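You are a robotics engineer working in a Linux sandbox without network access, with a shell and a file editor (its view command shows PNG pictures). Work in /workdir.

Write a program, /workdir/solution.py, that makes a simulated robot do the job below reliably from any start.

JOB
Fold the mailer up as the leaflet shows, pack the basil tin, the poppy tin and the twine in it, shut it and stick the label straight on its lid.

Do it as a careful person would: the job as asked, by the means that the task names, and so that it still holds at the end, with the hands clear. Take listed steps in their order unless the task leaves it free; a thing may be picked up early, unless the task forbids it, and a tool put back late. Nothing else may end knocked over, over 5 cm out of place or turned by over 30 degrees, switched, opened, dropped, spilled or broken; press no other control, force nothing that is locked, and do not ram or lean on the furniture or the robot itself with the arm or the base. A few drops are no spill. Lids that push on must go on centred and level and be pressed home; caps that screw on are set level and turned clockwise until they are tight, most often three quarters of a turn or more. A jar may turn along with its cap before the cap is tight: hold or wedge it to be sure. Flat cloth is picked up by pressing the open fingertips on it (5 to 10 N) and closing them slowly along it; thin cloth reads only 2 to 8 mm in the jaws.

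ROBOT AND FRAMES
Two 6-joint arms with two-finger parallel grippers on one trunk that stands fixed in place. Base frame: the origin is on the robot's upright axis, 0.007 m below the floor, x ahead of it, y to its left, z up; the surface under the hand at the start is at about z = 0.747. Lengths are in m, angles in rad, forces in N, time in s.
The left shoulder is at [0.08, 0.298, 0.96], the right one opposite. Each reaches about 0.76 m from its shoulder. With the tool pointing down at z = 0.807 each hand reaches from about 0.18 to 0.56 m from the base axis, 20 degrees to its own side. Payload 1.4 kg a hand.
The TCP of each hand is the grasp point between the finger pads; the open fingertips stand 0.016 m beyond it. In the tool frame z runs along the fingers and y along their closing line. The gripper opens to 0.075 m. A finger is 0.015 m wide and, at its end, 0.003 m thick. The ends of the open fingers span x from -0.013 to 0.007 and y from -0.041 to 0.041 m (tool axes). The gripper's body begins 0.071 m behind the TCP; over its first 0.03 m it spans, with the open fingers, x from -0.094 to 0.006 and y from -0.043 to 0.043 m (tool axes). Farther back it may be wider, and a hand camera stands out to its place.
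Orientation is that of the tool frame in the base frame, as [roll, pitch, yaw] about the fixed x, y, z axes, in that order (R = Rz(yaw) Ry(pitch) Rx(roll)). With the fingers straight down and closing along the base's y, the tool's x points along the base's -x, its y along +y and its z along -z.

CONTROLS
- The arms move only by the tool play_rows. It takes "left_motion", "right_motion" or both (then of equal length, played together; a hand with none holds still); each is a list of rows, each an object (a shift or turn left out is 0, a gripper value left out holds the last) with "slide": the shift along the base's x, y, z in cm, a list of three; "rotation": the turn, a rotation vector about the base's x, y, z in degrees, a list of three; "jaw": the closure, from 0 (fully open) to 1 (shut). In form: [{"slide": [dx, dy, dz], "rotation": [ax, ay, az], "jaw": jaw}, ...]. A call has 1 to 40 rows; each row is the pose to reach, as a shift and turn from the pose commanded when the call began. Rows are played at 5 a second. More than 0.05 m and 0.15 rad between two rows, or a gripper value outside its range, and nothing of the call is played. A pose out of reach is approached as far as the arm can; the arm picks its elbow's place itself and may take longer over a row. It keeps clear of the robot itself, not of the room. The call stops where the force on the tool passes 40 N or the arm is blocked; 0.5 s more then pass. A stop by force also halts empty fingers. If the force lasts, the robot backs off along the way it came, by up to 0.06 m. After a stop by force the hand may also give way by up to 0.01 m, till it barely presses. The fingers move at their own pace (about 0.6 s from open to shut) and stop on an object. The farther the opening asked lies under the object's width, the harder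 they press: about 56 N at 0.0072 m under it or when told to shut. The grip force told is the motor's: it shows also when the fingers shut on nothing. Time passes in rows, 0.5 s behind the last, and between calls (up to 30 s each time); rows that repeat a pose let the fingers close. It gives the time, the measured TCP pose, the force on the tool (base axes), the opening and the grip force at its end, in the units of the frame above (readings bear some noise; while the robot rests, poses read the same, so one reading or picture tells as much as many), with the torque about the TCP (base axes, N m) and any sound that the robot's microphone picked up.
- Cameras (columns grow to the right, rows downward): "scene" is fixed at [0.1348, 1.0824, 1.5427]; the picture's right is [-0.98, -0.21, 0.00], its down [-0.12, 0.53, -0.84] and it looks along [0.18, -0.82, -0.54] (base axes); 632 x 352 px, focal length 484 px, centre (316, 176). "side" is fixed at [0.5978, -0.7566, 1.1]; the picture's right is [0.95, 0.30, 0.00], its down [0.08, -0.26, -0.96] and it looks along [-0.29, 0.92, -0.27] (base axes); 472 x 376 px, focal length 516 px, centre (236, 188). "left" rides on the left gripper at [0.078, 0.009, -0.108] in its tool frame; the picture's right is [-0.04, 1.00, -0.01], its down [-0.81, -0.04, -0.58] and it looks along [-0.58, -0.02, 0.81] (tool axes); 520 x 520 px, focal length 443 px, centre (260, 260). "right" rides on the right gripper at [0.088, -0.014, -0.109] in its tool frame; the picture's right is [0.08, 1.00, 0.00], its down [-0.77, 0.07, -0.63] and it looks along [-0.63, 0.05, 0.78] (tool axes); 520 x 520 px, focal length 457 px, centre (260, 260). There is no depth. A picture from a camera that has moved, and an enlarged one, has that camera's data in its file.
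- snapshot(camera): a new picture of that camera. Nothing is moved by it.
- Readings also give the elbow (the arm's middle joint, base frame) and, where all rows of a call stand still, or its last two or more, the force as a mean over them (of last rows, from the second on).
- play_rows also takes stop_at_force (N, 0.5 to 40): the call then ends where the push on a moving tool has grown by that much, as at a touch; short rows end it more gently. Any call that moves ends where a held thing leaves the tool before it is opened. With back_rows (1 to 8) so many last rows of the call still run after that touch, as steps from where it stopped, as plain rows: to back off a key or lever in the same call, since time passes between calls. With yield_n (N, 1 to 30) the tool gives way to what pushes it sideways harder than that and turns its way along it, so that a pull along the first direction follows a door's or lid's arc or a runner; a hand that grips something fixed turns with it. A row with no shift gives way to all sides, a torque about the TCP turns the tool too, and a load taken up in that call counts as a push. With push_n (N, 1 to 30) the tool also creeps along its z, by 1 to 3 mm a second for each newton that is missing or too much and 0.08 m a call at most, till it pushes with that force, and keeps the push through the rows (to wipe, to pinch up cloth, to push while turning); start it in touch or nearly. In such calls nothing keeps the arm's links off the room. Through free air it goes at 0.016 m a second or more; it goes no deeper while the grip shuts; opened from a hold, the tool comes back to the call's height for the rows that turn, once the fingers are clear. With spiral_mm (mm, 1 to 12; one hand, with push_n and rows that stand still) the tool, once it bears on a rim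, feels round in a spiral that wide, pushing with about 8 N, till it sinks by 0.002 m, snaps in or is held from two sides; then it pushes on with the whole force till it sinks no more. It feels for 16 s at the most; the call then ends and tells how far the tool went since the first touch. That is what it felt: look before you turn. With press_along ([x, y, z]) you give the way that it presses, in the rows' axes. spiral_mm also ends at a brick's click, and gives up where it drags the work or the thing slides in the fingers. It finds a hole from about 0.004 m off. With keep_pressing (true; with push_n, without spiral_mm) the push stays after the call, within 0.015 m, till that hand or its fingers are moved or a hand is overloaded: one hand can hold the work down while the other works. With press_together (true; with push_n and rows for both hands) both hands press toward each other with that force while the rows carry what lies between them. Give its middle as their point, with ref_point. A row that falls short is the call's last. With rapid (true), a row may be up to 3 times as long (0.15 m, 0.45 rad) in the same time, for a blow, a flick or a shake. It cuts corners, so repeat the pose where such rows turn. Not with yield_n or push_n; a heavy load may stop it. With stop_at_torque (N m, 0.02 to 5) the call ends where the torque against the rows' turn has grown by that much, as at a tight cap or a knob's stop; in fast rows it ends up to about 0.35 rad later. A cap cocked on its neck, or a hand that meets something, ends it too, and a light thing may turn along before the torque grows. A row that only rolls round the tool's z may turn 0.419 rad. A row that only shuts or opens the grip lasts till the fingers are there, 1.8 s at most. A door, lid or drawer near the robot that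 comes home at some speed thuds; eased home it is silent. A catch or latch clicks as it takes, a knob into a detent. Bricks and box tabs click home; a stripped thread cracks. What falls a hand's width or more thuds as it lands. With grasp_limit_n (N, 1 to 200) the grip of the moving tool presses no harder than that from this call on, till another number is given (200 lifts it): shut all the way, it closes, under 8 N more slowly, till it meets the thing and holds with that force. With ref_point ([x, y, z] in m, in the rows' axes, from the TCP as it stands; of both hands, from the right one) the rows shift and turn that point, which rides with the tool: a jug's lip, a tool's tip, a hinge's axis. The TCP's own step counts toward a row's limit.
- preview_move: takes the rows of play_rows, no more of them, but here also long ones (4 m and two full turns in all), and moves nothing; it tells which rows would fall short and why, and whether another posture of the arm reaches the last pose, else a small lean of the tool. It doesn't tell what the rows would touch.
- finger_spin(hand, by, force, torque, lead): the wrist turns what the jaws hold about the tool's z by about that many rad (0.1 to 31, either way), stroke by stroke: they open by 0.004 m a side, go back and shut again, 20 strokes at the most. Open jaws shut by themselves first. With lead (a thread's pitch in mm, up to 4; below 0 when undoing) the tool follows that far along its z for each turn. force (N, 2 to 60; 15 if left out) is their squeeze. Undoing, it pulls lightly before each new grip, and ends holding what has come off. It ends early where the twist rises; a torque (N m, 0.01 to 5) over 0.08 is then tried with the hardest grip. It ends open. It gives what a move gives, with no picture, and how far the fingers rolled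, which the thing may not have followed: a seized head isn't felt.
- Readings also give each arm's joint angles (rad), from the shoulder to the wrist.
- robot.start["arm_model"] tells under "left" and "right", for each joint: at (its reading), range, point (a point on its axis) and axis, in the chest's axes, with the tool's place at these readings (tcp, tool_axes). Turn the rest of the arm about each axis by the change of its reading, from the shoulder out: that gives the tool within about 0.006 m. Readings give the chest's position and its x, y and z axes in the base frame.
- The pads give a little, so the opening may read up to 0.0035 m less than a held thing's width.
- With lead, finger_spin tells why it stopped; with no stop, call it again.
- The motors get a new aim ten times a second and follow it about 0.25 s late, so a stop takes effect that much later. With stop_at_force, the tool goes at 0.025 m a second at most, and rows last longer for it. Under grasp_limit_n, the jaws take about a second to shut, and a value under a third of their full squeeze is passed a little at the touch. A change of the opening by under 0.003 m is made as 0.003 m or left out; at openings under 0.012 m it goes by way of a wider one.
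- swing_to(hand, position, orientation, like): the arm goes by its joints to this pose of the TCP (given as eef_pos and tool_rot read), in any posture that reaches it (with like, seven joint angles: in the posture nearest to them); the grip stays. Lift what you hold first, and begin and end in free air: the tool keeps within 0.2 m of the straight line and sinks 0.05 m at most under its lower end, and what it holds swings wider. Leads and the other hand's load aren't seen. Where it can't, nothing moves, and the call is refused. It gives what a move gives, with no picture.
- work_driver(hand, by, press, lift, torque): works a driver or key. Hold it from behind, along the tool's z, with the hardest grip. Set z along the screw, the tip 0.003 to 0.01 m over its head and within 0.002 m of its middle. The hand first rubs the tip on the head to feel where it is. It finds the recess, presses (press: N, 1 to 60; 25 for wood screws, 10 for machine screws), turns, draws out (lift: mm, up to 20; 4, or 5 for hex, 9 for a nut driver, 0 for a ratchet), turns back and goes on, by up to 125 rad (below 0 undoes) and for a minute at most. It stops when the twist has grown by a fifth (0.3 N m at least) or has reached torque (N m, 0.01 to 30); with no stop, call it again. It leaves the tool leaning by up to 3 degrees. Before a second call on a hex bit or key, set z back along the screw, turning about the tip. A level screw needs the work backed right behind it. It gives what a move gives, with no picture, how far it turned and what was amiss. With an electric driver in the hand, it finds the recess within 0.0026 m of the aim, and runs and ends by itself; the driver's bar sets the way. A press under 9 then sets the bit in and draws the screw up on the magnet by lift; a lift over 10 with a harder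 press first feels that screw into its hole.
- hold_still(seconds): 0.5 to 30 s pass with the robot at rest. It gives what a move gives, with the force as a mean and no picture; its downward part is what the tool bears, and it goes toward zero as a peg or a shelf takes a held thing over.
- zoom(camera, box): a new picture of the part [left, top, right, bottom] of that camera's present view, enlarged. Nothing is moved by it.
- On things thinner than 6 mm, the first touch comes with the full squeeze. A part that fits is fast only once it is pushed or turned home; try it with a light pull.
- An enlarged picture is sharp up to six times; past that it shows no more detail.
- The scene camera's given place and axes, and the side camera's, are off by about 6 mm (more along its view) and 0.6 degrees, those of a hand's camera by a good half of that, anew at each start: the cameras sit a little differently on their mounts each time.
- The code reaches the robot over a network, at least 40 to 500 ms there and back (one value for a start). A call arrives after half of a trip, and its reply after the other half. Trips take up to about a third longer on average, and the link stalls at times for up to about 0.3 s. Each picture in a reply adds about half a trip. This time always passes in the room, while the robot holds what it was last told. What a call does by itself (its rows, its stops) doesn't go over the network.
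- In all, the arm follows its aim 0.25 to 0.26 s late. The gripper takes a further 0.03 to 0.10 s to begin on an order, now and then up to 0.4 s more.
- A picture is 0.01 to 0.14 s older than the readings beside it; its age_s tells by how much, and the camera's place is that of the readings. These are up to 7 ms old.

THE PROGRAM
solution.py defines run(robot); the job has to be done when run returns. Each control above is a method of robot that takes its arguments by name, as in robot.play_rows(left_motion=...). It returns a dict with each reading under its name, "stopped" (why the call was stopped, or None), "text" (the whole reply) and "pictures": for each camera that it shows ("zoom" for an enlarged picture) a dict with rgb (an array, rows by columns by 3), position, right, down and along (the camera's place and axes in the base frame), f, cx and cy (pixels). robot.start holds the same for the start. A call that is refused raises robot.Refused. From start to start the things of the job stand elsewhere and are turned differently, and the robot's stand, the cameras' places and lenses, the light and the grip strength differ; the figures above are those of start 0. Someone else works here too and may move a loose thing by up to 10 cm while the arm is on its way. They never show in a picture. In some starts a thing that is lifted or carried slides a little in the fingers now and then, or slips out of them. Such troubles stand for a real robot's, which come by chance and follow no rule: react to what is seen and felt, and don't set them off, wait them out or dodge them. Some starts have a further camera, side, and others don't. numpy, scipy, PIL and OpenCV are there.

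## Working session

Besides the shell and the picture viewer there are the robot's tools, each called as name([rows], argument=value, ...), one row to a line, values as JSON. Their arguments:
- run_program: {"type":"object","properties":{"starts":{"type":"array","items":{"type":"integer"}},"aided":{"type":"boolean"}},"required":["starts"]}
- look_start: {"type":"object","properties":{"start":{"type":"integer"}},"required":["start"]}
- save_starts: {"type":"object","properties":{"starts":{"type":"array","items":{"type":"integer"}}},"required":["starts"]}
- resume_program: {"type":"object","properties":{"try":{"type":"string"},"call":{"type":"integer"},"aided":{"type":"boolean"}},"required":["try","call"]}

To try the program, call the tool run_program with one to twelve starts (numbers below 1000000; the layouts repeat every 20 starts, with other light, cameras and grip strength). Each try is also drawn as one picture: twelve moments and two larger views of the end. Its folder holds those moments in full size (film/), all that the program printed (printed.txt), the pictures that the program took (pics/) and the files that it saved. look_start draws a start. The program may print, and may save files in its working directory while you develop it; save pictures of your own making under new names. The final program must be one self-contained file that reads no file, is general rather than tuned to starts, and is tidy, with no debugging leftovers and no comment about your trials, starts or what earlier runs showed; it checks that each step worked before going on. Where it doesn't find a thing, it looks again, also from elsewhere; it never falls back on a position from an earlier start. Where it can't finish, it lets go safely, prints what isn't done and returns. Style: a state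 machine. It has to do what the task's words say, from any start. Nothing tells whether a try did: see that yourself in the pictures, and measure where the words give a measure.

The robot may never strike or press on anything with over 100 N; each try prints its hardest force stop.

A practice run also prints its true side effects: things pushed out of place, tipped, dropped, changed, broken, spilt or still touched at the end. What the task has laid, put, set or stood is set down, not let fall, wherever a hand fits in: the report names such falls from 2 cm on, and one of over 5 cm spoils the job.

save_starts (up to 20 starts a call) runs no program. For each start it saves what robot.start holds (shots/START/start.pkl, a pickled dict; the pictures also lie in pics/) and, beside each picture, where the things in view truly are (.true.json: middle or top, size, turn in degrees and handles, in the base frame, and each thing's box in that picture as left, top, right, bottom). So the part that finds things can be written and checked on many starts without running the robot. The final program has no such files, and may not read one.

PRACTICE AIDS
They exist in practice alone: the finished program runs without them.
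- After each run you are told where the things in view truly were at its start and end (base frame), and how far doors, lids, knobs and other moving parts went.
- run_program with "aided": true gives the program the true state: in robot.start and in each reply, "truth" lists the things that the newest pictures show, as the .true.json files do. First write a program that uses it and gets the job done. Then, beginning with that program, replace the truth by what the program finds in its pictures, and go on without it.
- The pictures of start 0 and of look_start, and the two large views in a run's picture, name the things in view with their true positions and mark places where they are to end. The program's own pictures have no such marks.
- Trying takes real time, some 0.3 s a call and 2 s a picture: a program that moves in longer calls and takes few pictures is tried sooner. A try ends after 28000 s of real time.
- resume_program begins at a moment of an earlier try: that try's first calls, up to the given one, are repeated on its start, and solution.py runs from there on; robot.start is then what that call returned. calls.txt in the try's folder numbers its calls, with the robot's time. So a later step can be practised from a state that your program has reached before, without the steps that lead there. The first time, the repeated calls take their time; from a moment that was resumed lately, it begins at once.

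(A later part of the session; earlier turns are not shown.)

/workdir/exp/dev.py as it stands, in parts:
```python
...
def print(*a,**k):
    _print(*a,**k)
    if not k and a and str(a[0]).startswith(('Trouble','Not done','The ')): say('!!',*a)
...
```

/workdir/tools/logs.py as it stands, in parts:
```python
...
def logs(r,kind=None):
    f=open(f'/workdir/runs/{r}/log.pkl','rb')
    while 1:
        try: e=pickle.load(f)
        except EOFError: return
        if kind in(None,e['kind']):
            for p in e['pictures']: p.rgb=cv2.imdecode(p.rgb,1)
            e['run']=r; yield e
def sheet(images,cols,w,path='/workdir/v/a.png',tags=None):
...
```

```bash
cd /workdir && cat src/h_pack.py exp/dev.py; cat mk
```

```text
# ---------------------------------------------------- packing and labelling

# Where each thing goes in the mailer, and how far the fingers lean there to pass between the front wall and the lid.
BERTHS = {"basil tin": (vec(11, -46, 0), 43), "poppy tin": (vec(11, 46, 0), 43), "twine": (vec(-19, 0, 0), 27)}
LABEL_PLACE = pose((0, -17, 54.8))


class Packing(Folding):
    def grip(self, foot, tilt, heading, lift=0.0):
        """Fingertip pose for a drum that stands on this point."""
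        turn = rot(Z, heading)
        return pose(foot + turn @ (tilt / 7, 0, 5 + tilt / 18 + lift), turn @ pointing(*lean(tilt, 0, -X)))

    def best_grip(self, name, foot, tilts):
        """The easiest grip of a thing at this point: its ease, tilt and heading."""
        arm, room, options = self.left, self.gauge(self.left, name), []
        for tilt, heading in product(tilts, range(-135, 136, 15)):
            waypoints = [(self.grip(foot, tilt, heading, lift), OPEN) for lift in (0, 40)]
            ease = min(15, self.ease(arm, waypoints, room))
            if ease > -20:
                points, radii = arm.balls(arm.joints_for(waypoints[0][0]), OPEN)
                ahead = (points[:, 0] + radii - 0.3 * (points[:, 2] - self.table)).max()
                ease = min(ease, max(600, foot[0] + 45) - ahead)
            options.append((ease - abs(heading) / 30, ease, tilt, heading))
        return max(options, key=lambda option: option[0])[1:]

    def foot(self, name):
        return vec(*self.goods[name].top[:2], self.table)

    def find_again(self, name):
        """Looks at a thing from near by, and further afield if it has gone."""
        for turned in 0, 45, -45:
            if name not in self.goods:
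                self.find_goods([name])
            picture = self.view(self.left, self.goods[name].top, 230, turned)
            del self.goods[name]
            self.goods.update(self.goods_in(picture))
            if name in self.goods:
                return
        raise Trouble(f"the {name} is not to be seen")

    def reach_for(self, name, tilt, heading):
        """Brings the open fingers over a thing, and gives its foot as it shows from there."""
        arm, foot = self.left, self.foot(name)
        self.travel(arm, (self.grip(foot, tilt, heading, 40), OPEN))
        seen, across = self.goods_in(self.look(arm)).get(name), rot(Z, heading) @ Y
        if seen and np.hypot(*(seen.top - foot)[:2]) < 22:
            return foot + across * (across @ (seen.top - foot))
        self.find_again(name)
        if np.linalg.norm(self.foot(name) - foot) > 10:
            raise Trouble(f"the {name} has moved")
        self.travel(arm, (self.grip(self.foot(name), tilt, heading, 40), OPEN))
        return self.foot(name)

    def pick_up(self, name, tilt, heading):
        arm, foot, radius = self.left, self.reach_for(name, tilt, heading), self.goods[name].radius
        self.move({arm: [self.grip(foot, tilt, heading, 18)]})
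        self.settle(arm, tolerance=2)
        self.move({arm: [self.grip(foot, tilt, heading)]}, 40)
        if arm.short()[2] > -9:
            self.settle(arm, tolerance=2, tries=2)
            self.move({arm: [0.0] * 4}, grasp_limit_n=20)
        self.trace(f'{name} tilt {tilt} heading {heading} gap {arm.gap:.1f} of {2 * radius:.1f} short {arm.short().round()}')
        self.glance('gripped')
        if not -9 < arm.gap - 2 * radius < 5:
            self.move({arm: [OPEN, OPEN, self.grip(foot, tilt, heading, 40)]})
            raise Trouble(f"the fingers missed the {name}")
        del self.goods[name]
        around = [foot + rot(Z, degrees) @ (radius - 10, 0, 10) for degrees in range(0, 360, 60)]
        arm.carrying, arm.taken_at = [(*point, 10) for point in apply(inv(arm.goal), around)], arm.goal
        self.move({arm: [self.grip(foot, tilt, heading, 35)]})

    def set_down(self, name, foot, tilt, heading, height):
        arm = self.left
        self.travel(arm, (self.grip(foot, tilt, heading, height), 0.0), 120)
        self.settle(arm, tolerance=2)
        width, arm.carrying = arm.gap, []
        if width < 25:
            raise Trouble(f"the {name} slipped out of the fingers")
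        self.move({arm: [self.grip(foot, tilt, heading, 8)]}, 50)
        self.settle(arm, tolerance=2, tries=1)
        self.move({arm: [self.grip(foot, tilt, heading), -1.5 * Z]}, 30)
        self.trace(f'{name} down, short {arm.short().round()}')
        self.glance('down')
        self.goods[name] = Good(foot + 20 * Z, width / 2 + 1)
        self.move({arm: [0 * Z] + [width + 7] * 3}, grasp_limit_n=200)
        self.move({arm: [self.grip(foot, tilt, heading, height)]})

    def park(self, name, zones):
        """Moves a thing to a free place outside the zones, where it is easy to take again."""
        self.find_again(name)
        ease, tilt, heading = self.best_grip(name, self.foot(name), (20, 35, 45, 5, -18))
        others = [good for other, good in self.goods.items() if other != name]
        places = [vec(x, y, self.table) for x, y in product(range(350, 561, 35), range(250, 581, 30))]
        for place in sorted(places, key=lambda place: place[1] + 0.3 * abs(place[0] - 470)):
            if zone_distance(zones, place) < 35 or any(good.distance(place[None]) < 65 for good in others):
                continue
            there, later = (self.best_grip(name, place, [t]) for t in (tilt, BERTHS[name][1]))
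            if min(ease, there[0], later[0]) > 0:
                self.pick_up(name, tilt, heading)
                return self.set_down(name, place, *there[1:], 35)
        raise Trouble(f"the {name} can't be moved aside ({ease})")

    def packed(self, name):
        return name in self.goods and np.all(np.abs(apply(inv(self.mailer), self.goods[name].top)) < (45, 85, 50))

    def pack(self, name):
        berth, tilt = BERTHS[name]
        self.travel(self.right, self.rest(self.right))
        self.find_again(name)
        ease, _, heading = self.best_grip(name, self.foot(name), [tilt])
        if ease < 2:
            return self.park(name, [apply(self.mailer, LEFT_ROOM)])
        self.pick_up(name, tilt, heading)
        self.set_down(name, apply(self.mailer, berth + CARD / 2 * Z), tilt, yaw_of(self.mailer), 70)
        self.find_again(name)

    def take_label(self):
        """Peels the label off the feeder by its near end. Gives the fingertips' pose in the label's frame."""
        arm, target = self.right, self.mailer @ LABEL_PLACE
        self.travel(self.left, self.site(self.left)((10, 190, 150), lean(0, 30, Y), OPEN))
        self.find_feeder()
        room, label, options = self.gauge(arm, "feeder", "arm"), self.feeder, []
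        places = (label, -70, 30), (label, -31, 1), (label, -15, 70), (target, -15, 75), (target, -60, 25), (target, -27, 22)
        for camera, swivel in product((-Y, Y), range(-30, 36, 5)):
            R = rot(Y, 32) @ rot(Z, swivel) @ pointing(X, camera)
            ease = self.ease(arm, [(frame @ pose((x, 0, z), R), 24) for frame, x, z in places], room)
            options.append((min(12, ease) - abs(swivel) / 10, R, swivel, camera))
        _, R, swivel, camera = max(options, key=lambda option: option[0])

        def at(x, z):
            return self.feeder @ pose((x, 0, z), R)

        self.travel(arm, (at(-70, 40), OPEN))
        nearer = self.label_in(self.look(arm), label)
        if nearer is None:
            self.find_feeder()
            self.travel(arm, (at(-70, 40), OPEN))
        else:
            self.feeder = nearer
        self.move({arm: [(at(-70, 15), 40.0), (at(-52, 1), 24.0)]})
        self.settle(arm)
        self.move({arm: [at(-31, 1)]}, 40)
        self.settle(arm)
        self.move({arm: [12.0, (at(-31, 3), 6.0), (at(-31, 5), 0.0), 0.0, 0.0]}, grasp_limit_n=40)
        self.trace(f'label swivel {swivel} {camera[1]} gap {arm.gap:.1f}')
        self.move({arm: [at(x, z) for x, z in ((-30, 8), (-27, 20), (-20, 35), (-15, 55), (-15, 80))]}, 20)
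        hanging = inv(pose(R=R)) @ pose(R=rot(Y, 38)) @ pose(31 * X)
        arm.carrying, arm.taken_at = [(*apply(hanging, (x, y, 0)), 12) for x, y in product((-11, 31), (-18, 18))], at(-31, 8)
        return pose(R=R), hanging

    def label_near(self, picture, expected):
        fits = (fit_label(picture, self.arms, expected @ hinge(-31 * X, Z, askew), vec(8, 10, 3, 0.04, 0.08, 0.2))
                for askew in (0, 15, -15))
        label = next((fit for fit in fits if fit is not None), None)
        self.held(picture, label, expected=expected)
        return label

    def held_label(self, hanging):
        """The label as it hangs from the fingers, seen from above together with the lid; or None."""
        for turned in 0, 45, -45:
            expected = self.right.tip @ hanging
            picture = self.view(self.left, apply(expected, 20 * X), 240, turned)
            label = self.label_near(picture, expected)
            if label is not None:
                self.measure([picture])
                return label

    def stick_label(self, attempt):
        arm, helper = self.right, self.left
        (grip, hanging), aim = self.take_label(), self.mailer @ LABEL_PLACE

        def at(x, z):
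            return aim @ pose((x, 0, z)) @ grip

        self.travel(arm, (at(-15, 75), 0.0), 120)
        for _ in range(3):
            self.settle(arm)
            label = self.held_label(hanging)
            if label is None:
                raise Trouble("the label is not in the fingers")
            edge = pose(apply(label, 42.5 * X), rot(Z, np.degrees(np.arctan2(-label[0, 1], label[1, 1]))))
            wanted = self.mailer @ LABEL_PLACE @ pose(42.5 * X)
            edge[2, 3] = wanted[2, 3]
            aim = wanted @ inv(edge) @ pose(-arm.short() * (1, 1, 0)) @ aim
            self.trace('label off %s %.1f' % ((inv(wanted) @ edge)[:2, 3], yaw_of(inv(wanted) @ edge)))
            self.move({arm: [at(-15, 72)]})
            if np.all(apart(edge, wanted) < vec(6, 0.05)):
                break
        site = Site(self.mailer @ LABEL_PLACE, helper)
        self.travel(helper, site((15, 110, 90), SIDEWAYS, 30))
        for x, z in (-15, 55), (-15, 41), (-22, 26), (-27, 10):
            self.move({arm: [at(x, z)]}, 25)
            self.settle(arm, tries=2)
        arm.carrying = []
        self.move({helper: [site((18, 70, 60), SIDEWAYS, 30), site((20, 0, 15), SIDEWAYS, 30)]}, 150)
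        self.move({helper: [site((20, 0, 3), SIDEWAYS, 30), -10 * Z]}, 30)
        self.move({arm: [8.0, 8.0]})
        self.move({arm: [at(-34, 10), at(-43, 12), at(-60, 25)]}, 20)
        self.release(helper)
        self.labelled = True

    def rub_label(self, attempt):
        """Presses the label down all over, where it is seen to lie."""
        arm, upright, wanted = self.left, lean(0, 12, Y), self.mailer @ LABEL_PLACE
        self.travel(self.right, self.rest(self.right))
        label = self.label_near(self.view(arm, wanted[:3, 3], 240, 45 * attempt), wanted)
        if label is None:
            raise Trouble("the label is not on the lid")
        site = Site(pose((*label[:2, 3], wanted[2, 3]), rot(Z, yaw_of(label))), arm)
        self.travel(arm, site((0, -16, 20), upright))
        for x, y in product((0, -30, 30), (-16, 16)):
            self.move({arm: [site((x, y, 12), upright), site((x, y, 3), upright), -10 * Z, 0 * Z, site((x, y, 12), upright)]}, 80)
        self.rubbed = True
        print("The label lies {:.0f} mm and {:.0f} degrees from its place.".format(*vec(1, 57.3) * apart(site.frame, wanted)))




import pickle, os, time, sys, zlib, copy, traceback
np.set_printoptions(precision=1,suppress=True,linewidth=200)
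STATE=None; GLANCE='^$'; VIEW=['scene',(0,0,70),400]; STOP=None; AID=('measure','spot_goods','spot_label','check_label'); LOG=[]; steps=None; DRY=False
def say(*a):
    with open('trace.txt','a') as f: print(*a,file=f)
class Spy:
    """development wrapper: counts calls, keeps truth"""
    def __init__(s,robot): s.r=robot; s.start=robot.start; s.Refused=robot.Refused; s.n=0; s.seen={}; s.t=0
    @property
    def truth(s): return list(s.seen.values())
    def __getattr__(s,name):
        def f(**k):
            r=getattr(s.r,name)(**k); s.n+=1; s.t=r.get('time',s.t)
            if name in('zoom','snapshot'):
                s.seen.update({t['name']:t for t in r.get('truth') or []})
                if 'heard' in r['text']: say('  [%d]'%s.n,r['text'])
            else:
                s.seen={}
                extra=[l for l in r['text'].split('\n') if not l.startswith(('time','stops so','left_','right_','chest','left joints','right joints'))]
                if extra: say('  [%d]'%s.n,extra)
            return r
        return f
def save(job,tag):
    r=job.robot
    pickle.dump(({k:v for k,v in job.__dict__.items() if k not in('robot','mishaps')},r.n),open(f'state_{r.n}_{tag}.pkl','wb'))
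def restore(robot,path):
    d,n=pickle.load(open(path,'rb')); job=Job.__new__(Job); job.__dict__.update(d); job.robot=robot; job.mishaps=Trouble,robot.Refused; robot.n=n; return job
for _c in (Arm,Chain,Picture,Good):
    _c.__module__='__main__'; setattr(sys.modules['__main__'],_c.__name__,_c)
def peek(job,cam,P,w):
    if cam not in job.robot.start['pictures'] and not STATE: cam='scene'
    if not hasattr(job,'_pk'): job._pk={}
    if cam in('left','right'):
        a=getattr(job,cam); p=job._pk[cam]=job._pk.get(cam) or job.look(a); p.pose=a.tip@a.mount@nudge(a.errors[a.MOUNT])
    if cam not in job._pk: job._pk[cam]=Picture(job.robot.snapshot(camera=cam)['pictures'][cam])
    p=job._pk[cam]; P=apply(job.mailer,P); u=p.project(P); h=w*p.f/np.linalg.norm(P-p.pose[:3,3])/2
    job.robot.zoom(camera=cam,box=[int(v) for v in (*np.clip(u-h,0,p.size-10),*np.clip(u+h,10,p.size))])
TN={'front wall':'front','back wall':'back','lid':'lid','tuck flap':'flap'}
for _s in('left','right'): TN.update({_s+' front ear':_s+' front ear',_s+' back ear':_s+' back ear',_s+' outer wall':_s+' outer',_s+' wall top':_s+' top',_s+' inner wall':_s+' inner',_s+' lid wing':_s+' wing'})
CEN={'floor':(0,0,0),'front':(-81.3,0,0),'back':(81.7,0,0),'lid':(161.5,0,0)}
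for _n,_s in(('left',1),('right',-1)):
    for _k,_v in{'front ear':(-80.2,123.5),'back ear':(80.1,123.5),'inner':(0,192.2),'outer':(0,131),'top':(0,161.9),'wing':(162.2,112.1)}.items(): CEN[f'{_n} {_k}']=(_v[0],_s*_v[1],0)
def true_state(T):
    folds={TN[t['name'][7:]]:t['now'] for t in T if t['name'][7:] in TN}; C={TN[t['name'][7:]]:t['centre'] for t in T if t['name'][7:] in TN}
    m=[t for t in T if t['name']=='mailer']
    for t in T if m else []:
        n=TN.get(t['name'][7:],''); wall=n.split()[1] if n.endswith('ear') else None
        if wall and wall not in folds and not m[0]['tilt']:
            a=rot(Z,-m[0]['yaw']-90)@t['axis']*(1 if n[0]=='l' else -1); folds[wall]=np.degrees(np.arctan2(a[2]*(1 if wall=='back' else -1),a[0]))
    if not m: return None,folds
    C['floor']=m[0]['centre']; P=panel_poses(folds)
    def known(n): return n=='floor' or (n in folds and known(PANELS[n][0]))
    N=[n for n in C if known(n) and n in CEN]
    A=np.array([apply(P[n],CEN[n]) for n in N]); B=1000*np.array([C[n] for n in N]); yaw=np.radians(m[0]['yaw']+90)
    if len(N)>2:
        a=(A-A.mean(0))[:,:2]@[1,1j]; b=(B-B.mean(0))[:,:2]@[1,1j]; yaw=np.clip(np.angle((b*a.conj()).sum()),yaw-.009,yaw+.009)
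    R=rotvec(yaw*Z); return pose(B.mean(0)-R@A.mean(0),R),folds

def abbr(k): return ''.join(w[0] for w in k.split()).upper()+('l' if k=='flap' else 'loor' if k=='floor' else '')
def log(job,kind,pictures,**k):
    def light(p): p=copy.copy(p); p.rgb=cv2.imencode('.png',p.rgb)[1]; return p
    def arm(a): a=copy.copy(a); a.sights=a.fingers=[]; return a
    with open('log.pkl','ab') as f: pickle.dump(dict(kind=kind,n=job.robot.n,step=job.step_name,pictures=[light(p) for p in pictures],arms=[arm(a) for a in job.arms],mailer=job.mailer,folds=dict(job.folds),goods=dict(job.goods),feeder=job.feeder,tie=getattr(job,'tie',None),truth=job.robot.truth,**k),f)
def tell(job,tag):
    M,f=true_state(job.robot.truth)
    d=np.eye(4) if M is None else inv(job.mailer)@job.tie@M; shown=job.__dict__.setdefault('shown',{}); ch={k:v for k,v in f.items() if abs(v-shown.get(k,0))>1.5}; shown.update(ch)
    tilt=[t['tilt'] for t in job.robot.truth if t['name']=='mailer']
    say(' ',tag,'[%d]'%job.robot.n,'d',d[:3,3].round().astype(int),'%.1f'%yaw_of(d),'tilt%s'%tilt if tilt!=[0] else '',' '.join(abbr(k)+'=%.0f'%v for k,v in ch.items()))
    return M,f
def trace(job,tag,cond=True):
    if cond: say('   ',tag)
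def glance(job,tag):
    if re.search(GLANCE,job.step_name+' '+tag): peek(job,*VIEW); tell(job,tag)
class Halt(BaseException): pass
def checkpoint(job,step,attempt):
    job.step_name=step.name; save(job,step.name); say(f'{step.name} #{attempt} call {job.robot.n} t {job.robot.t:.0f}'); SEQ.append(step.name)
    if step.name==STOP or attempt>=TRIES.get(step.name,9): raise Halt
SEQ=[]; TRIES={}
DBG=[]
def fitted(job,pictures,m,ff,share):
    log(job,'measure',pictures,measured=dict(job.measured),fixed=set(job.fixed),fit=(m,ff,share)); M,f=true_state(job.robot.truth)
    d=inv(job.mailer)@m; ch=' '.join(abbr(k)+'=%.0f'%v for k,v in ff.items() if abs(v-job.measured[k])>6)
    s='  fit [%d] %.2f moved %.0f %.0f %.1f %s'%(job.robot.n,share,*d[:2,3],yaw_of(d),ch)
    if M is not None:
        d=inv(job.tie@M)@m; s+=' | err %.1f %.1f %.1f '%(*d[:2,3],yaw_of(d))+' '.join(f'{abbr(k)}={ff[k]:.0f}/{v:.0f}' for k,v in f.items() if abs(ff[k]-v)>(3 if k in('front','back') else 6))
    say(s)
_gi,_li=Job.goods_in,Job.label_in
def goods_in(job,p):
    log(job,'goods',[p]); F=_gi(job,p)
    T={t['name']:apply(job.tie,1000*vec(*t['centre'])) for t in job.robot.truth if t['name'] in GOODS}
    say('  goods [%d]'%job.robot.n,*[n[0]+str(g.top[:2].astype(int))+('err'+str((g.top-T[n])[:2].round().astype(int)) if n in T else '') for n,g in F.items()]); return F
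def true_label(job):
    return next((job.tie@pose(1000*np.array(t['centre']),rot(Z,t['yaw']+90)) for t in job.robot.truth if t['name']=='label'),None)
def held(job,p,L,kind='held',**k):
    log(job,kind,[p],**k); T=true_label(job)
    say(' ',kind,'[%d]'%job.robot.n,None if L is None else '%s %.1f'%(L[:3,3].round(),yaw_of(L))+('' if T is None else ' err %s %.1f'%((L-T)[:3,3],yaw_of(L)-yaw_of(T))),'%.2f'%DBG[-1][1])
def label_in(job,p,guess=None):
    L=_li(job,p,guess); held(job,p,L,'label',guess=guess); return L
Job.fitted,Job.goods_in,Job.label_in,Job.held=fitted,goods_in,label_in,held
_print=print
def print(*a,**k):
    _print(*a,**k)
    if not k and a and str(a[0]).startswith(('Trouble','Not done','The ')): say('!!',*a)
def finale(job):
    job.clear_view(); peek(job,'scene',(0,0,40),320); M,f=tell(job,'end'); L=true_label(job)
    if M is not None and L is not None: L=inv(job.tie@M)@L; print('label at',L[:3,3],'%.1f'%yaw_of(L))
_find=Job.find_mailer
def find_mailer(job):
    _find(job); job.z0=job.mailer[2,3]
    if job.robot.truth: job.tie=job.mailer@inv(true_state(job.robot.truth)[0])
Job.find_mailer,Job.trace,Job.glance,Job.checkpoint=find_mailer,trace,glance,checkpoint
def run(robot):
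    global STATE
    if robot.start.get('time',9)<1: STATE=None
    job=restore(Spy(robot),STATE) if STATE else Job(Spy(robot))
    try: steps(job) if steps else job.run(Step[job.step_name] if STATE else Step.FIND) or finale(job)
    except Halt: pass
    except Exception: print(traceback.format_exc()[-600:]); say(traceback.format_exc())
    print(' '.join(f'{k}{v if v>1 else ""}' for k,v in Counter(SEQ).items()))
#!/bin/bash
cd /workdir; cat src/*.py exp/dev.py > solution.py; echo "$*" >> solution.py; [ -n "$E" ] && cat exp/$E.py >> solution.py; python3 -m py_compile solution.py; date
```

```bash
cd /workdir && cat runs/074_start12/trace.txt | cut -c1-220
```

```text
FIND #0 call 1 t 0
    scene 0.60 0.79 286
    r cal 0.5 0.4
  label [13] [ 502. -250.  830.] -23.5 err [-3.5 -4.5  8.8] 0.7 1.00
    r cal 0.2 1.5 2.8 0.7 - 1.8
    l cal 0.9 0.5 0.6 2.1 2.4 0.6 - 1.5
  goods [53] b[473 200]err[-1  4] p[591 188]err[-2  4] t[665 346]err[-1  3]
CLEAR #0 call 53 t 88
  goods [56] b[475 200]err[1 4] p[593 187]err[0 3]
  goods [59] b[474 199]err[0 3] p[591 187]err[-2  3]
    basil tin tilt 20 heading 0 gap 45.0 of 45.0 short [1. 0. 1.]
    basil tin down, short [ 1. -1.  2.]
CLEAR #1 call 74 t 124
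  goods [77] p[594 186]err[1 2]
  goods [80] p[593 187]err[0 3]
    poppy tin tilt 35 heading 0 gap 45.0 of 45.0 short [-1.  2. -0.]
    poppy tin down, short [4. 0. 2.]
SQUARE #0 call 96 t 165
    dragged [array([-7.,  1., -5.]), array([-10.,  -3.,  -6.])]
  fit [106] 1.00 moved -5 -3 -1.2  | err 1.0 -0.3 0.0 
    l cal 0.7 1.3 0.7 2.4 1.3 1.6 2.9 1.7 2.2
    r cal 1.4 1.7 0.5 2.2 1.2 0.5 2.4 1.9 1.5
  fit [167] 1.00 moved 1 -0 -0.0  | err 1.5 -0.6 0.0 
LIFT #0 call 167 t 300
    hold [-0.4  0.7 -0.1] [ 0.1 -0.1  0. ] force [ 2.6  2.7 10.4]
    pry z 1.5 edge 2.8
    left wing 15:2.0/-23 28:1.0/-19 42:1.0/-17
  fit [184] 1.00 moved 3 2 -4.0  | err 1.9 -0.5 -0.0 
LIFT #1 call 184 t 335
    hold [-0.5  0.3  0. ] [ 0.  0. -0.] force [ 3.4  3.4 10.1]
    pry z 1.5 edge 3.6
    left wing 15:2.0/-23 28:1.0/-22 42:1.0/-20
  fit [201] 1.00 moved 0 4 -5.6  | err 2.2 -0.6 -0.0 
LIFT #2 call 201 t 370
    hold [-0.9  0.3  0.1] [ 0.  -0.1  0.1] force [ 2.2  2.8 10.8]
    pry z 1.9 edge 0.6
    left wing 15:2.0/1 28:2.2/1 42:2.3/4
  fit [218] 1.00 moved 1 1 -0.2 LW=11 | err 2.3 0.2 0.0 
LIFT #3 call 218 t 406
    hold [-1.7  0.8  0.1] [ 0.3 -0.3  0.1] force [-0.2  2.9 15.4]
    under [-3. -1. -7.]
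    back 25:2.1/3 50:2.6/-1 78:2.4/-3 35:0.0/0
  fit [236] 1.00 moved -0 -2 -0.4 B=30 | err 1.7 -0.6 -0.0 
FRONT #0 call 236 t 454
    dragged [array([ -2., -12.,  -1.]), array([-16.,  -8.,  -7.])]
  fit [246] 1.00 moved -8 -0 -0.5  | err 1.6 -0.5 -0.0 
  fit [258] 0.78 moved -3 23 -0.6 F=35 | err -3.1 25.0 -4.3 F=35/26 B=23/26
    front 50:5.2/6 75:6.1/-1 100:5.9/9 125:8.1/7 140:13.6/-3 151:11.8/-3 158:10.1/-2 159:8.6/-2 70:0.0/8
    hold [-1.3  0.3  1.7] [-0.1 -0.8  1.4] force [-3.8 -0.2 30.9]
  fit [277] 0.78 moved 6 -29 4.2 F=44 | err 0.3 -3.7 -0.1 B=23/26
FRONT #1 call 277 t 531
  fit [288] 0.38 moved 5 21 -0.3  | err 5.8 17.5 -0.5 F=41/46 B=23/26
    front 50:0.7/1 75:3.6/5 100:5.8/3 125:6.6/-0 140:8.9/1 151:10.0/4 158:13.0/5 159:16.1/0 70:0.0/3
    hold [-1.   1.   0.3] [-0.1 -0.   0.2] force [-3.7  0.9 29.8]
  fit [307] 0.83 moved 3 1 -0.0 F=86 LFE=-34 RFE=-32 | err 3.1 -2.2 -0.2 LO=-7/0 B=23/27
BACK #0 call 307 t 589
  [310] ['stopped in row 4 (left hand): the force on the tool passed its limit at 40 N (the readings are from after the stop); the commanded pose is now the measured one']
!! Trouble in raising the back wall: a move ended early: stopped in row 4 (left hand): the force on the tool passed its limit at 40 N (the readings are from after the stop); the commanded pose is now the measured one
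    left travel spare -3 ends 18 147
  fit [321] 0.70 moved -1 2 0.3  | err 1.9 -0.1 0.0 
BACK #1 call 321 t 634
    hold [-1.   1.   0.1] [ 0.  -0.1  0.1] force [-3.5 -0.5 30.3]
    back 60:1.9/-1 90:1.6/1 115:1.9/-0 132:1.9/-2 142:2.3/0 143:2.3/0 75:0.0/-0
  fit [342] 0.70 moved 0 0 0.2 B=73 | err 2.7 0.2 0.1 
RIGHT_EARS #0 call 342 t 688
    dragged [array([-10.,  -1.,  -3.]), array([ 4., -4., -5.])]
  fit [352] 0.84 moved 7 -1 1.8  | err 2.6 0.2 0.2 
    hold [0.7 0.4 0.2] [ 0.2 -0.3 -0.2] force [-1.4  0.2 11.5]
    right back ear 60:0.6/-0 110:0.6/-0 150:0.6/-1 151:0.4/-1 70:0.0/1
    right front ear 60:0.6/4 110:1.0/-3 150:0.4/-1 151:0.3/0 70:0.0/2
  fit [378] 0.97 moved -1 -0 -0.1 RFE=71 RBE=79 | err 1.6 0.2 0.0 
LEFT_EARS #0 call 378 t 764
    dragged [array([ 4.,  4., -2.]), array([-9., -2., -6.])]
  fit [388] 0.91 moved 7 9 -1.4  | err 2.2 -0.3 0.1 
    hold [-1.   0.8 -0.3] [ 0.3 -0.5 -0. ] force [ 3.   2.8 10.8]
    left back ear 60:0.6/-0 110:0.6/2 150:1.0/-0 151:1.0/-0 70:0.0/1
    left front ear 60:0.6/6 110:1.6/-4 150:0.7/-2 151:0.5/-1 70:0.0/2
  fit [414] 0.98 moved -0 1 -0.0 LFE=76 LBE=81 | err 1.9 0.3 0.1 
LEFT_SIDE #0 call 414 t 839
    hold [ 0.5  0.2 -0.3] [ 0.  -0.4 -0.2] force [ 3.5 -1.4 10.6]
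    back 90:0.5/-4
    lid gap 2.5
  fit [430] 0.98 moved -1 -1 -0.2 B=88 | err 0.9 -0.4 -0.1 
    left outer 40:1.2/-3 65:0.7/0 92:0.7/-1
    left top 60:2.6/-2
    left top 90:2.5/-1
    left inner 35:2.9/-0 70:2.7/-0
    drawn 9.2 [ 4. -2.  8.]
  fit [449] 0.92 moved 1 -7 -0.8 LO=91 LT=84 LI=99 | err 1.4 -0.3 0.4 LT=84/72 LFE=77/90
  [453] ['heard: click, click']
  fit [459] 0.90 moved 8 -4 -0.3  | err 1.3 0.4 0.3 
RIGHT_SIDE #0 call 459 t 939
    hold [-0.5  0.1  0.5] [-0.1 -0.3  0.3] force [3.8 1.8 9.3]
    lid gap 2.5
  fit [474] 0.81 moved 1 -1 -0.9  | err 2.9 2.3 -0.7 
    right outer 40:1.2/-2 65:0.9/-2 92:0.6/-0
    right top 60:2.6/-2
    right top 90:2.5/-4
    right inner 35:2.9/-0 70:2.7/3
    drawn 8.8 [2. 1. 1.]
  [489] ['stopped in row 2 (right hand): the force on the tool passed its limit at 45 N (the readings are from after the stop); the commanded pose is now the measured one']
  [490] ['heard: click, click']
!! Trouble in closing the right side: a move ended early: stopped in row 2 (right hand): the force on the tool passed its limit at 45 N (the readings are from after the stop); the commanded pose is now the measured one
  fit [500] 0.79 moved -1 4 -0.2 RO=89 RT=95 RI=70 | err 1.5 -0.1 0.0 RT=95/80 RFE=70/90 RI=70/99
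RIGHT_SIDE #1 call 500 t 1038
    lid gap 2.5
  fit [508] 0.85 moved 1 1 -0.3  | err 1.6 0.9 -0.5 RT=95/80
  fit [514] 0.86 moved -8 1 -1.2  | err 2.4 0.5 -0.9 
  fit [520] 0.92 moved 5 -2 0.2  | err 1.9 0.2 0.0 
BASIL #0 call 520 t 1077
  goods [524] b[561 368]err[2 1] p[456 396]err[6 0] t[667 344]err[1 1]
  goods [527] b[554 367]err[-5  0] t[662 344]err[-4  1]
    basil tin tilt 43 heading 15 gap 45.0 of 45.0 short [-1. -0.  0.]
    basil tin down, short [ 1. -1. -3.]
  goods [544] b[403  -4]err[1 1]
  fit [549] 0.87 moved -3 -4 1.3  | err 1.5 -0.1 0.2 
POPPY #0 call 549 t 1152
  goods [553] p[450 399]err[0 3]
  goods [556] p[443 398]err[-7  2] t[652 347]err[-14   4]
    poppy tin tilt 43 heading 0 gap 44.7 of 45.0 short [-1.  1. -1.]
    poppy tin down, short [-2. -1. -3.]
  goods [576] p[406  86]err[2 2] b[402  -3]err[0 2]
  fit [581] 0.88 moved -0 0 -0.0  | err 1.3 -0.1 0.1 
TWINE #0 call 581 t 1221
  goods [585] t[666 344]err[0 1]
  goods [588] t[665 344]err[-1  1]
  goods [591] t[669 340]err[ 3 -3]
    twine tilt 35 heading 0 gap 35.0 of 40.0 short [-2.  1.  1.]
    twine down, short [4. 1. 2.]
  fit [610] 0.90 moved -0 1 0.0  | err 1.2 0.8 0.1 
TWINE #1 call 610 t 1278
  goods [614] t[452 369]err[2 2]
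  goods [617] t[450 369]err[0 2]
    twine tilt 27 heading 0 gap 35.0 of 40.0 short [1. 1. 2.]
    twine down, short [ 3. -0.  0.]
  goods [635] p[405  86]err[1 2] b[403  -3]err[1 2] t[373  40]err[0 0]
  fit [640] 0.91 moved -0 -0 -0.0  | err 1.1 0.5 0.1 
WING #0 call 640 t 1342
    lid gap 2.5
  fit [648] 0.92 moved -0 -0 -0.0  | err 1.5 0.1 -0.1 
    right wing 45:2.8/3 90:3.3/-5 135:2.0/1
    pinched 10.7
  fit [662] 0.89 moved 1 -1 -0.0 RW=85 | err 1.8 -0.7 0.1 
FLAP #0 call 662 t 1383
    lid gap 2.5
  fit [670] 0.95 moved -1 0 0.2  | err 0.8 -0.5 0.4 
    left wing 45:2.8/-2 90:2.4/-2 135:1.8/0
    pinched 11.0
  fit [681] 0.69 moved 1 -2 0.8  | err 0.9 -1.7 -0.2 LW=10/172
    wing gap 6.5
  flap 48 [687] d [0 0 0] -1.9  LW=172 Fl=16 L=4 LT=80 LBE=90 LI=99 LO=90 B=90 RW=86 LFE=90 F=89
  flap 105 [691] d [ 1 -2  0] -0.2  Fl=115 L=1 RT=80
    flap 18:4.9/4 32:5.4/10 48:6.7/15 65:8.9/-8 85:7.3/-14 105:3.9/-7
  fit [700] 0.92 moved 4 -4 -0.3 Fl=59 LW=106 | err 2.0 0.2 0.2 
SHUT #0 call 700 t 1455
  fit [707] 0.94 moved 1 -1 0.4 L=26 Fl=113 | err 3.6 -0.9 0.7 
  lid 25 [ 7.  4. -0.] [708] d [-4  1  0] -0.7  L=26 RI=99 RO=90 LW=103 RBE=90
  [709] ['stopped in row 7 (right hand): the held thing left the tool; the commanded pose is now the measured one']
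  fit [714] 0.98 moved 10 -0 0.7 L=49 | err 3.5 -1.8 0.5 
  fit [717] 0.95 moved 16 -1 1.6 L=65 | err 2.8 -1.2 0.2 
  lid 58 [-7.  5. -2.] [718] d [-3  1  0] -0.2  Fl=108 L=62 RW=88 RFE=90
  lid 78 [-8.  3.  3.] [722] d [10 -4  0] -0.7  Fl=95 L=84
  fit [730] 0.91 moved 7 -7 -1.0 L=112 Fl=89 | err 1.7 -0.8 0.0 
LABEL #0 call 730 t 1497
  label [734] [ 505. -249.  825.] -24.1 err [-0.  -3.5  4.2] 0.1 1.00
  label [737] [ 502. -248.  824.] -24.1 err [-3.5 -2.4  2.9] 0.1 0.98
    label swivel 0 -1.0 gap 0.5
  held [751] None 0.36
  held [754] None 0.36
  held [755] None 0.36
!! Trouble in sticking the label on: the label is not in the fingers
  fit [766] 0.91 moved -0 0 -0.0  | err 1.2 -0.3 -0.0 
LABEL #1 call 766 t 1569
  label [770] [ 499. -249.  824.] -24.0 err [ 0.6 -2.3  3.2] 0.1 1.00
  label [773] [ 496. -248.  824.] -23.9 err [-2.7 -1.6  2.8] 0.3 0.99
    label swivel 0 -1.0 gap 0.3
  held [790] None 0.38
  held [793] None 0.41
  held [794] None 0.41
!! Trouble in sticking the label on: the label is not in the fingers
  fit [805] 0.91 moved -0 -0 -0.0  | err 1.1 -0.4 -0.0 
LABEL #2 call 805 t 1642
  label [809] [ 496. -249.  824.] -23.7 err [ 0.1 -2.2  3.4] 0.5 1.00
  label [812] [ 492. -249.  823.] -23.5 err [-3.2 -1.8  2.5] 0.6 0.98
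    label swivel 0 -1.0 gap 0.5
  held [827] None 0.16
  held [830] None 0.11
  held [831] None 0.16
!! Trouble in sticking the label on: the label is not in the fingers
  fit [842] 0.91 moved 0 -0 -0.0  | err 1.3 -0.6 -0.0 
!! Not done: sticking the label on; pressing the label down
  end [848] d [-1  1  0] -0.2  Fl=88 L=92
```

```bash
cd /workdir && ls runs/074_start12/pics | tail -40 | tr '\n' ' '; cat tools/logs.py tools/mont.py; cat src/cd_things.py
```

```text
815_left.json 815_left.png 818_left.json 818_left.png 819_left.json 819_left.png 829_left.json 829_left.png 830_right.json 830_right.png 834_right.json 834_right.png 837_right.json 837_right.png 855_left.json 855_left.png 858_left.json 858_left.png 859_left.json 859_left.png 869_left.json 869_left.png 870_right.json 870_right.png 874_right.json 874_right.png 877_right.json 877_right.png 893_left.json 893_left.png 896_left.json 896_left.png 897_left.json 897_left.png 907_left.json 907_left.png 908_right.json 908_right.png 914_zoom.json 914_zoom.png exec(open('/workdir/tools/load.py').read()); exec(open('/workdir/exp/dev.py').read())
def logs(r,kind=None):
    f=open(f'/workdir/runs/{r}/log.pkl','rb')
    while 1:
        try: e=pickle.load(f)
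        except EOFError: return
        if kind in(None,e['kind']):
            for p in e['pictures']: p.rgb=cv2.imdecode(p.rgb,1)
            e['run']=r; yield e
def sheet(images,cols,w,path='/workdir/v/a.png',tags=None):
    ims=[cv2.resize(i,(w,int(i.shape[0]*w/i.shape[1])),interpolation=cv2.INTER_AREA) for i in images]; h=max(i.shape[0] for i in ims)
    out=np.zeros((-(-len(ims)//cols)*h,cols*w,3),np.uint8)
    for k,i in enumerate(ims):
        i=np.ascontiguousarray(i if i.ndim==3 else np.dstack([i]*3))
        if tags: cv2.putText(i,str(tags[k]),(2,12),0,.4,(255,255,0))
        out[k//cols*h:k//cols*h+i.shape[0],k%cols*w:k%cols*w+w]=i
    cv2.imwrite(path,out[...,::-1])
import sys, cv2, numpy as np
def mont(files, out, cols=4, w=None, labels=None):
    ims=[cv2.imread(f) if isinstance(f,str) else f for f in files]
    if w:
        ims=[cv2.resize(i,(w,int(i.shape[0]*w/i.shape[1])),interpolation=cv2.INTER_AREA) for i in ims]
    H=max(i.shape[0] for i in ims); W=max(i.shape[1] for i in ims)
    rows=(len(ims)+cols-1)//cols
    M=np.zeros((rows*H,cols*W,3),np.uint8)
    for k,i in enumerate(ims):
        i=i.copy()
        t=labels[k] if labels else (files[k].split('/')[-1][:-4] if isinstance(files[k],str) else str(k))
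        cv2.putText(i,t,(3,14),0,0.45,(0,0,0),3);cv2.putText(i,t,(3,14),0,0.45,(0,255,255),1)
        M[k//cols*H:k//cols*H+i.shape[0],k%cols*W:k%cols*W+i.shape[1]]=i
    cv2.imwrite(out,M)
if __name__=='__main__':
    mont(sys.argv[4:],sys.argv[1],int(sys.argv[2]),int(sys.argv[3]) or None)
# ------------------------------------------- the goods and the label in view

LABEL_OUTLINE = [(-42.5, -30), (42.5, -30), (42.5, 30), (-42.5, 30)]
FEEDER_OUTLINE = [(-14, -56), (96, -56), (96, 56), (-14, 56)]


class TopView:
    """A picture redrawn as a level over the table looks from straight above."""

    def __init__(self, picture, arms, height, cell):
        self.points = np.dstack(np.meshgrid(np.arange(120, 820, cell), np.arange(-680, 720, cell), height, indexing="ij"))
        pixels = picture.project(self.points)
        self.free = picture.holds(pixels) & (sample(arm_mask(picture, arms), pixels) == 0)
        self.shades = np.log(sample(picture.smooth(0.7), pixels) + 8)


def offsets(reach, cell=1.0):
    """The places of a square kernel's cells about its middle."""
    return np.dstack(np.meshgrid(*[np.arange(-reach, reach + 0.1, cell)] * 2, 0.0, indexing="ij"))


def weigh(image, kernel):
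    return cv2.filter2D(image.astype(np.float32), -1, kernel.astype(np.float32), borderType=cv2.BORDER_CONSTANT)


def peaks(scores, least):
    """The cells that score best in their neighbourhoods, the best first."""
    cells = np.argwhere((scores > least) & (scores == cv2.dilate(scores, np.ones((25, 25), np.uint8))))
    return sorted(map(tuple, cells), key=lambda cell: -scores[cell])[:30]


def circles(image, cell, radii):
    """An image's values along circles about a cell."""
    angles = np.radians(np.arange(0, 360, 7.5))
    return sample(image.astype(np.float32), cell[::-1] + np.multiply.outer(radii, np.c_[np.cos(angles), np.sin(angles)]))


def find_tins(view):
    """Middles of the tins' tops: pale discs with green leaves, in a purple rim for basil and an orange one for poppy."""
    slope = np.dstack(np.gradient(cv2.GaussianBlur(view.shades[..., 1], (0, 0), 0.8)))
    slope *= view.free[..., None] / (np.linalg.norm(slope, axis=2, keepdims=True) + 0.02)
    around, radii, scores, found = offsets(27), np.arange(17, 24.1, 0.7), [], {}
    for radius in radii:
        ring = np.exp(-(np.linalg.norm(around, axis=2) - radius) ** 2)
        scores.append(sum(weigh(slope[..., k], -ring * around[..., k] / radius / ring.sum()) for k in (0, 1)))
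    for cell in peaks(np.max(scores, 0), 0.42):
        radius = radii[np.argmax([score[cell] for score in scores])]
        inside, seen = circles(view.shades, cell, np.arange(3, 16)), circles(view.free, cell, [radius])[0] > 0.5
        pale, edge = np.median(circles(view.shades, cell, [radius - 2.5, radius + 1.3])[:, seen], axis=1)
        leaves = np.mean((inside - pale) @ (-1, 1, 0) > 0.22)
        if 0.06 < leaves < 0.45 and (edge - pale) @ (1, -1, 0) > 0.08:
            found.setdefault("basil tin" if (edge - pale) @ (-1, 0, 1) > -0.2 else "poppy tin", (view.points[cell], radius + 2.7))
        DBG.append(('tin', np.max(scores, 0)[cell], radius, leaves, (edge - pale) @ (1, -1, 0), (edge - pale) @ (-1, 0, 1), view.points[cell]))
    return found


def find_twine(view):
    """Middle of the twine's top: a plain brownish disc with a small dark hole."""
    distances = np.linalg.norm(offsets(13), axis=2)
    window, shade = (distances < 13) / np.sum(distances < 13), view.shades[..., 0] - 4.5
    hole = np.clip((distances - 3.6) / 1.2, -1, 1)
    hole -= np.sum(window * hole)
    spread = np.sqrt(np.abs(weigh(shade ** 2, window) - weigh(shade, window) ** 2) + 0.05 ** 2)
    scores = weigh(shade, window * hole / np.sqrt(np.sum(window * hole ** 2))) / spread
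    for cell in peaks(scores * (weigh(view.free, window) > 0.9), 0.6):
        red, green, blue = np.median(circles(view.shades, cell, [8, 11, 14]), axis=(0, 1))
        DBG.append(('tw', scores[cell], red - green, red - blue, view.points[cell]))
        if scores[cell] > 0.78 and red > green and red > blue + 0.2:
            return {"twine": (view.points[cell], 20.0)}
    return {}


def find_label(view):
    """Rough pose of the white label on its dark feeder, or None."""
    best, shade = (0.7, None), view.shades[..., 0] * view.free
    for yaw in range(-44, 45, 4):
        local = offsets(114, 3) @ rot(Z, yaw)
        label = within(LABEL_OUTLINE, local)
        dark = within(FEEDER_OUTLINE, local) & ~label
        parts = [part / part.sum() for part in (label, dark & (local[..., 1] > 30), dark & (local[..., 1] < -30), dark & (local[..., 0] > 43))]
        shares = np.array([weigh(view.free, part) for part in parts])
        light, *darks = np.array([weigh(shade, part) for part in parts]) / shares.clip(0.1)
        green = weigh(view.shades[..., 1] * view.free - shade, parts[3])
        scores = (light - np.mean(darks, 0) - np.ptp(darks, 0) / 2) * (shares[0] > 0.7) * (shares.min(0) > 0.3) * (green < 0.18)
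        cell = np.unravel_index(scores.argmax(), scores.shape)
        if scores[cell] > best[0]:
            best = scores[cell], pose(view.points[cell], rot(Z, yaw))
    DBG.append(('lab', best[0]))
    return best[1]


def fit_label(picture, arms, guess, spread):
    """The label's pose that fits its edges, near a guess and within about this spread of it; or None."""
    points, outward = rim(LABEL_OUTLINE, 3)
    shade, free, x = np.log(picture.smooth(0.9)[..., 2] + 30), 1 - arm_mask(picture, arms), np.zeros(6)
    scale = picture.f / np.linalg.norm((guess - picture.pose)[:3, 3])
    for reach in np.ceil(scale * vec(12, 8, 4, 2) + 2):
        pixels, along = (picture.project(apply(guess @ nudge(x), points + way)) for way in (0, np.cross(Z, outward)))
        across, steps = unit((along - pixels)[:, ::-1] * (-1, 1)), np.arange(-reach, reach + 1)
        probes = pixels[:, None] + steps[:, None] * across[:, None]
        profile = sample(shade, probes)
        drop = -np.gradient(profile, axis=1) * sample(free, probes)
        lasting = -np.gradient(np.maximum.accumulate(profile[:, ::-1], axis=1)[:, ::-1], axis=1)
        best = np.argmax(np.minimum(drop, 0.2 * drop + lasting), axis=1)
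        found = pixels + across * (peak_offsets(drop, best) - reach)[:, None]
        keep = (drop[np.arange(len(best)), best] > 0.025) & picture.holds(found, 4)

        def misfit(v):
            return np.sum((picture.project(apply(guess @ nudge(v), points)) - found) * across, 1)[keep] / (reach / 4)

        x, _ = gauss_newton(misfit, x, spread, 4, 0.7)
    DBG.append(('fit', np.sum(np.abs(misfit(x)) < 1) / len(points), x))
    return guess @ nudge(x) if np.sum(np.abs(misfit(x)) < 1) > 0.5 * len(points) else None
```

```bash
cd /workdir && cat > /tmp/a.py <<'E'
exec(open('/workdir/tools/logs.py').read())
ims=[];tags=[]
for r in('074_start12','074_start18'):
    for e in logs(r):
        if e['step']=='LABEL' and e['kind'] in('label','held'):
            ims.append(e['pictures'][0].rgb); tags.append(f"{r[9:]} {e['kind']} {e['n']}")
            print(tags[-1],[(t['centre'],t['yaw'],t['tilt']) for t in e['truth'] if t['name']=='label'])
sheet([ims[k] for k in (0,1,2,3,15,16,17,18)],4,380,tags=[tags[k] for k in (0,1,2,3,15,16,17,18)])
E
python3 /tmp/a.py; sed -n '/^LABEL #0/,$p' runs/074_start18/trace.txt | cut -c1-200
```

```text
12 label 734 [([0.513, -0.249, 0.814], -114.0, 0)]
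12 label 737 [([0.513, -0.249, 0.814], -114.0, 0)]
12 held 751 [([0.453, 0.008, 0.848], -87.0, 38)]
12 held 754 [([0.453, 0.008, 0.848], -87.0, 38)]
12 held 755 [([0.453, 0.008, 0.848], -87.0, 38)]
12 label 770 [([0.506, -0.25, 0.814], -114.0, 0)]
12 label 773 [([0.506, -0.25, 0.814], -114.0, 0)]
12 held 790 [([0.452, 0.009, 0.844], -87.0, 38)]
12 held 793 [([0.452, 0.008, 0.844], -87.0, 38)]
12 held 794 [([0.452, 0.008, 0.844], -87.0, 38)]
12 label 809 [([0.503, -0.25, 0.814], -114.0, 0)]
12 label 812 [([0.503, -0.25, 0.814], -114.0, 0)]
12 held 827 [([0.451, 0.008, 0.847], -87.0, 38)]
12 held 830 [([0.451, 0.008, 0.847], -86.0, 38)]
12 held 831 [([0.451, 0.008, 0.847], -86.0, 38)]
18 label 721 [([0.52, -0.342, 0.819], -91.0, 0)]
18 label 724 [([0.52, -0.342, 0.819], -91.0, 0)]
18 held 740 [([0.449, -0.032, 0.853], -89.0, 38)]
18 held 743 [([0.45, -0.032, 0.853], -89.0, 38)]
18 held 744 [([0.45, -0.032, 0.853], -89.0, 38)]
18 label 759 [([0.516, -0.349, 0.818], -77.0, 0)]
18 label 762 [([0.516, -0.349, 0.818], -77.0, 0)]
18 held 775 [([0.451, -0.032, 0.85], -91.0, 38)]
18 held 778 [([0.452, -0.032, 0.853], -92.0, 38)]
18 held 779 [([0.452, -0.032, 0.853], -92.0, 38)]
18 label 794 [([0.512, -0.352, 0.818], -79.0, 0)]
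18 label 797 [([0.512, -0.352, 0.818], -79.0, 0)]
18 held 812 [([0.449, -0.033, 0.851], -90.0, 38)]
18 held 815 [([0.449, -0.033, 0.851], -90.0, 38)]
18 held 818 [([0.449, -0.033, 0.851], -90.0, 38)]
LABEL #0 call 717 t 1471
  label [721] [ 520. -337.  821.] 0.0 err [-1.5 -4.   2.6] 0.3 1.00
  label [724] [ 518. -338.  819.] -0.1 err [-4.2 -4.9  1.1] 0.2 1.00
    label swivel 0 -1.0 gap 0.3
  held [740] None 0.12
  held [743] None 0.11
  held [744] None 0.14
!! Trouble in sticking the label on: the label is not in the fingers
  fit [755] 0.93 moved -1 1 0.1  | err 1.4 -1.1 -0.0 
LABEL #1 call 755 t 1553
  label [759] [ 517. -344.  820.] 13.5 err [-1.2 -3.7  3.1] -0.2 1.00
  label [762] [ 514. -347.  818.] 13.1 err [-3.8 -6.8  1.3] -0.6 1.00
    label swivel 0 -1.0 gap 0.3
  held [775] None 0.35
  held [778] None 0.34
  held [779] None 0.36
!! Trouble in sticking the label on: the label is not in the fingers
  fit [790] 0.93 moved 0 -0 -0.0  | err 1.5 -1.3 -0.0 
LABEL #2 call 790 t 1632
  label [794] [ 513. -347.  820.] 11.2 err [-0.7 -3.5  3.3] -0.5 1.00
  label [797] [ 511. -349.  818.] 11.0 err [-3.2 -5.7  1.1] -0.8 1.00
    label swivel 0 -1.0 gap 0.3
  held [812] None 0.12
  held [815] None 0.10
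  held [818] None 0.10
!! Trouble in sticking the label on: the label is not in the fingers
  fit [829] 0.92 moved 0 -0 -0.0  | err 1.7 -1.4 -0.0 
!! Not done: sticking the label on; pressing the label down
  end [835] d [-2  2  0] 0.2  
```

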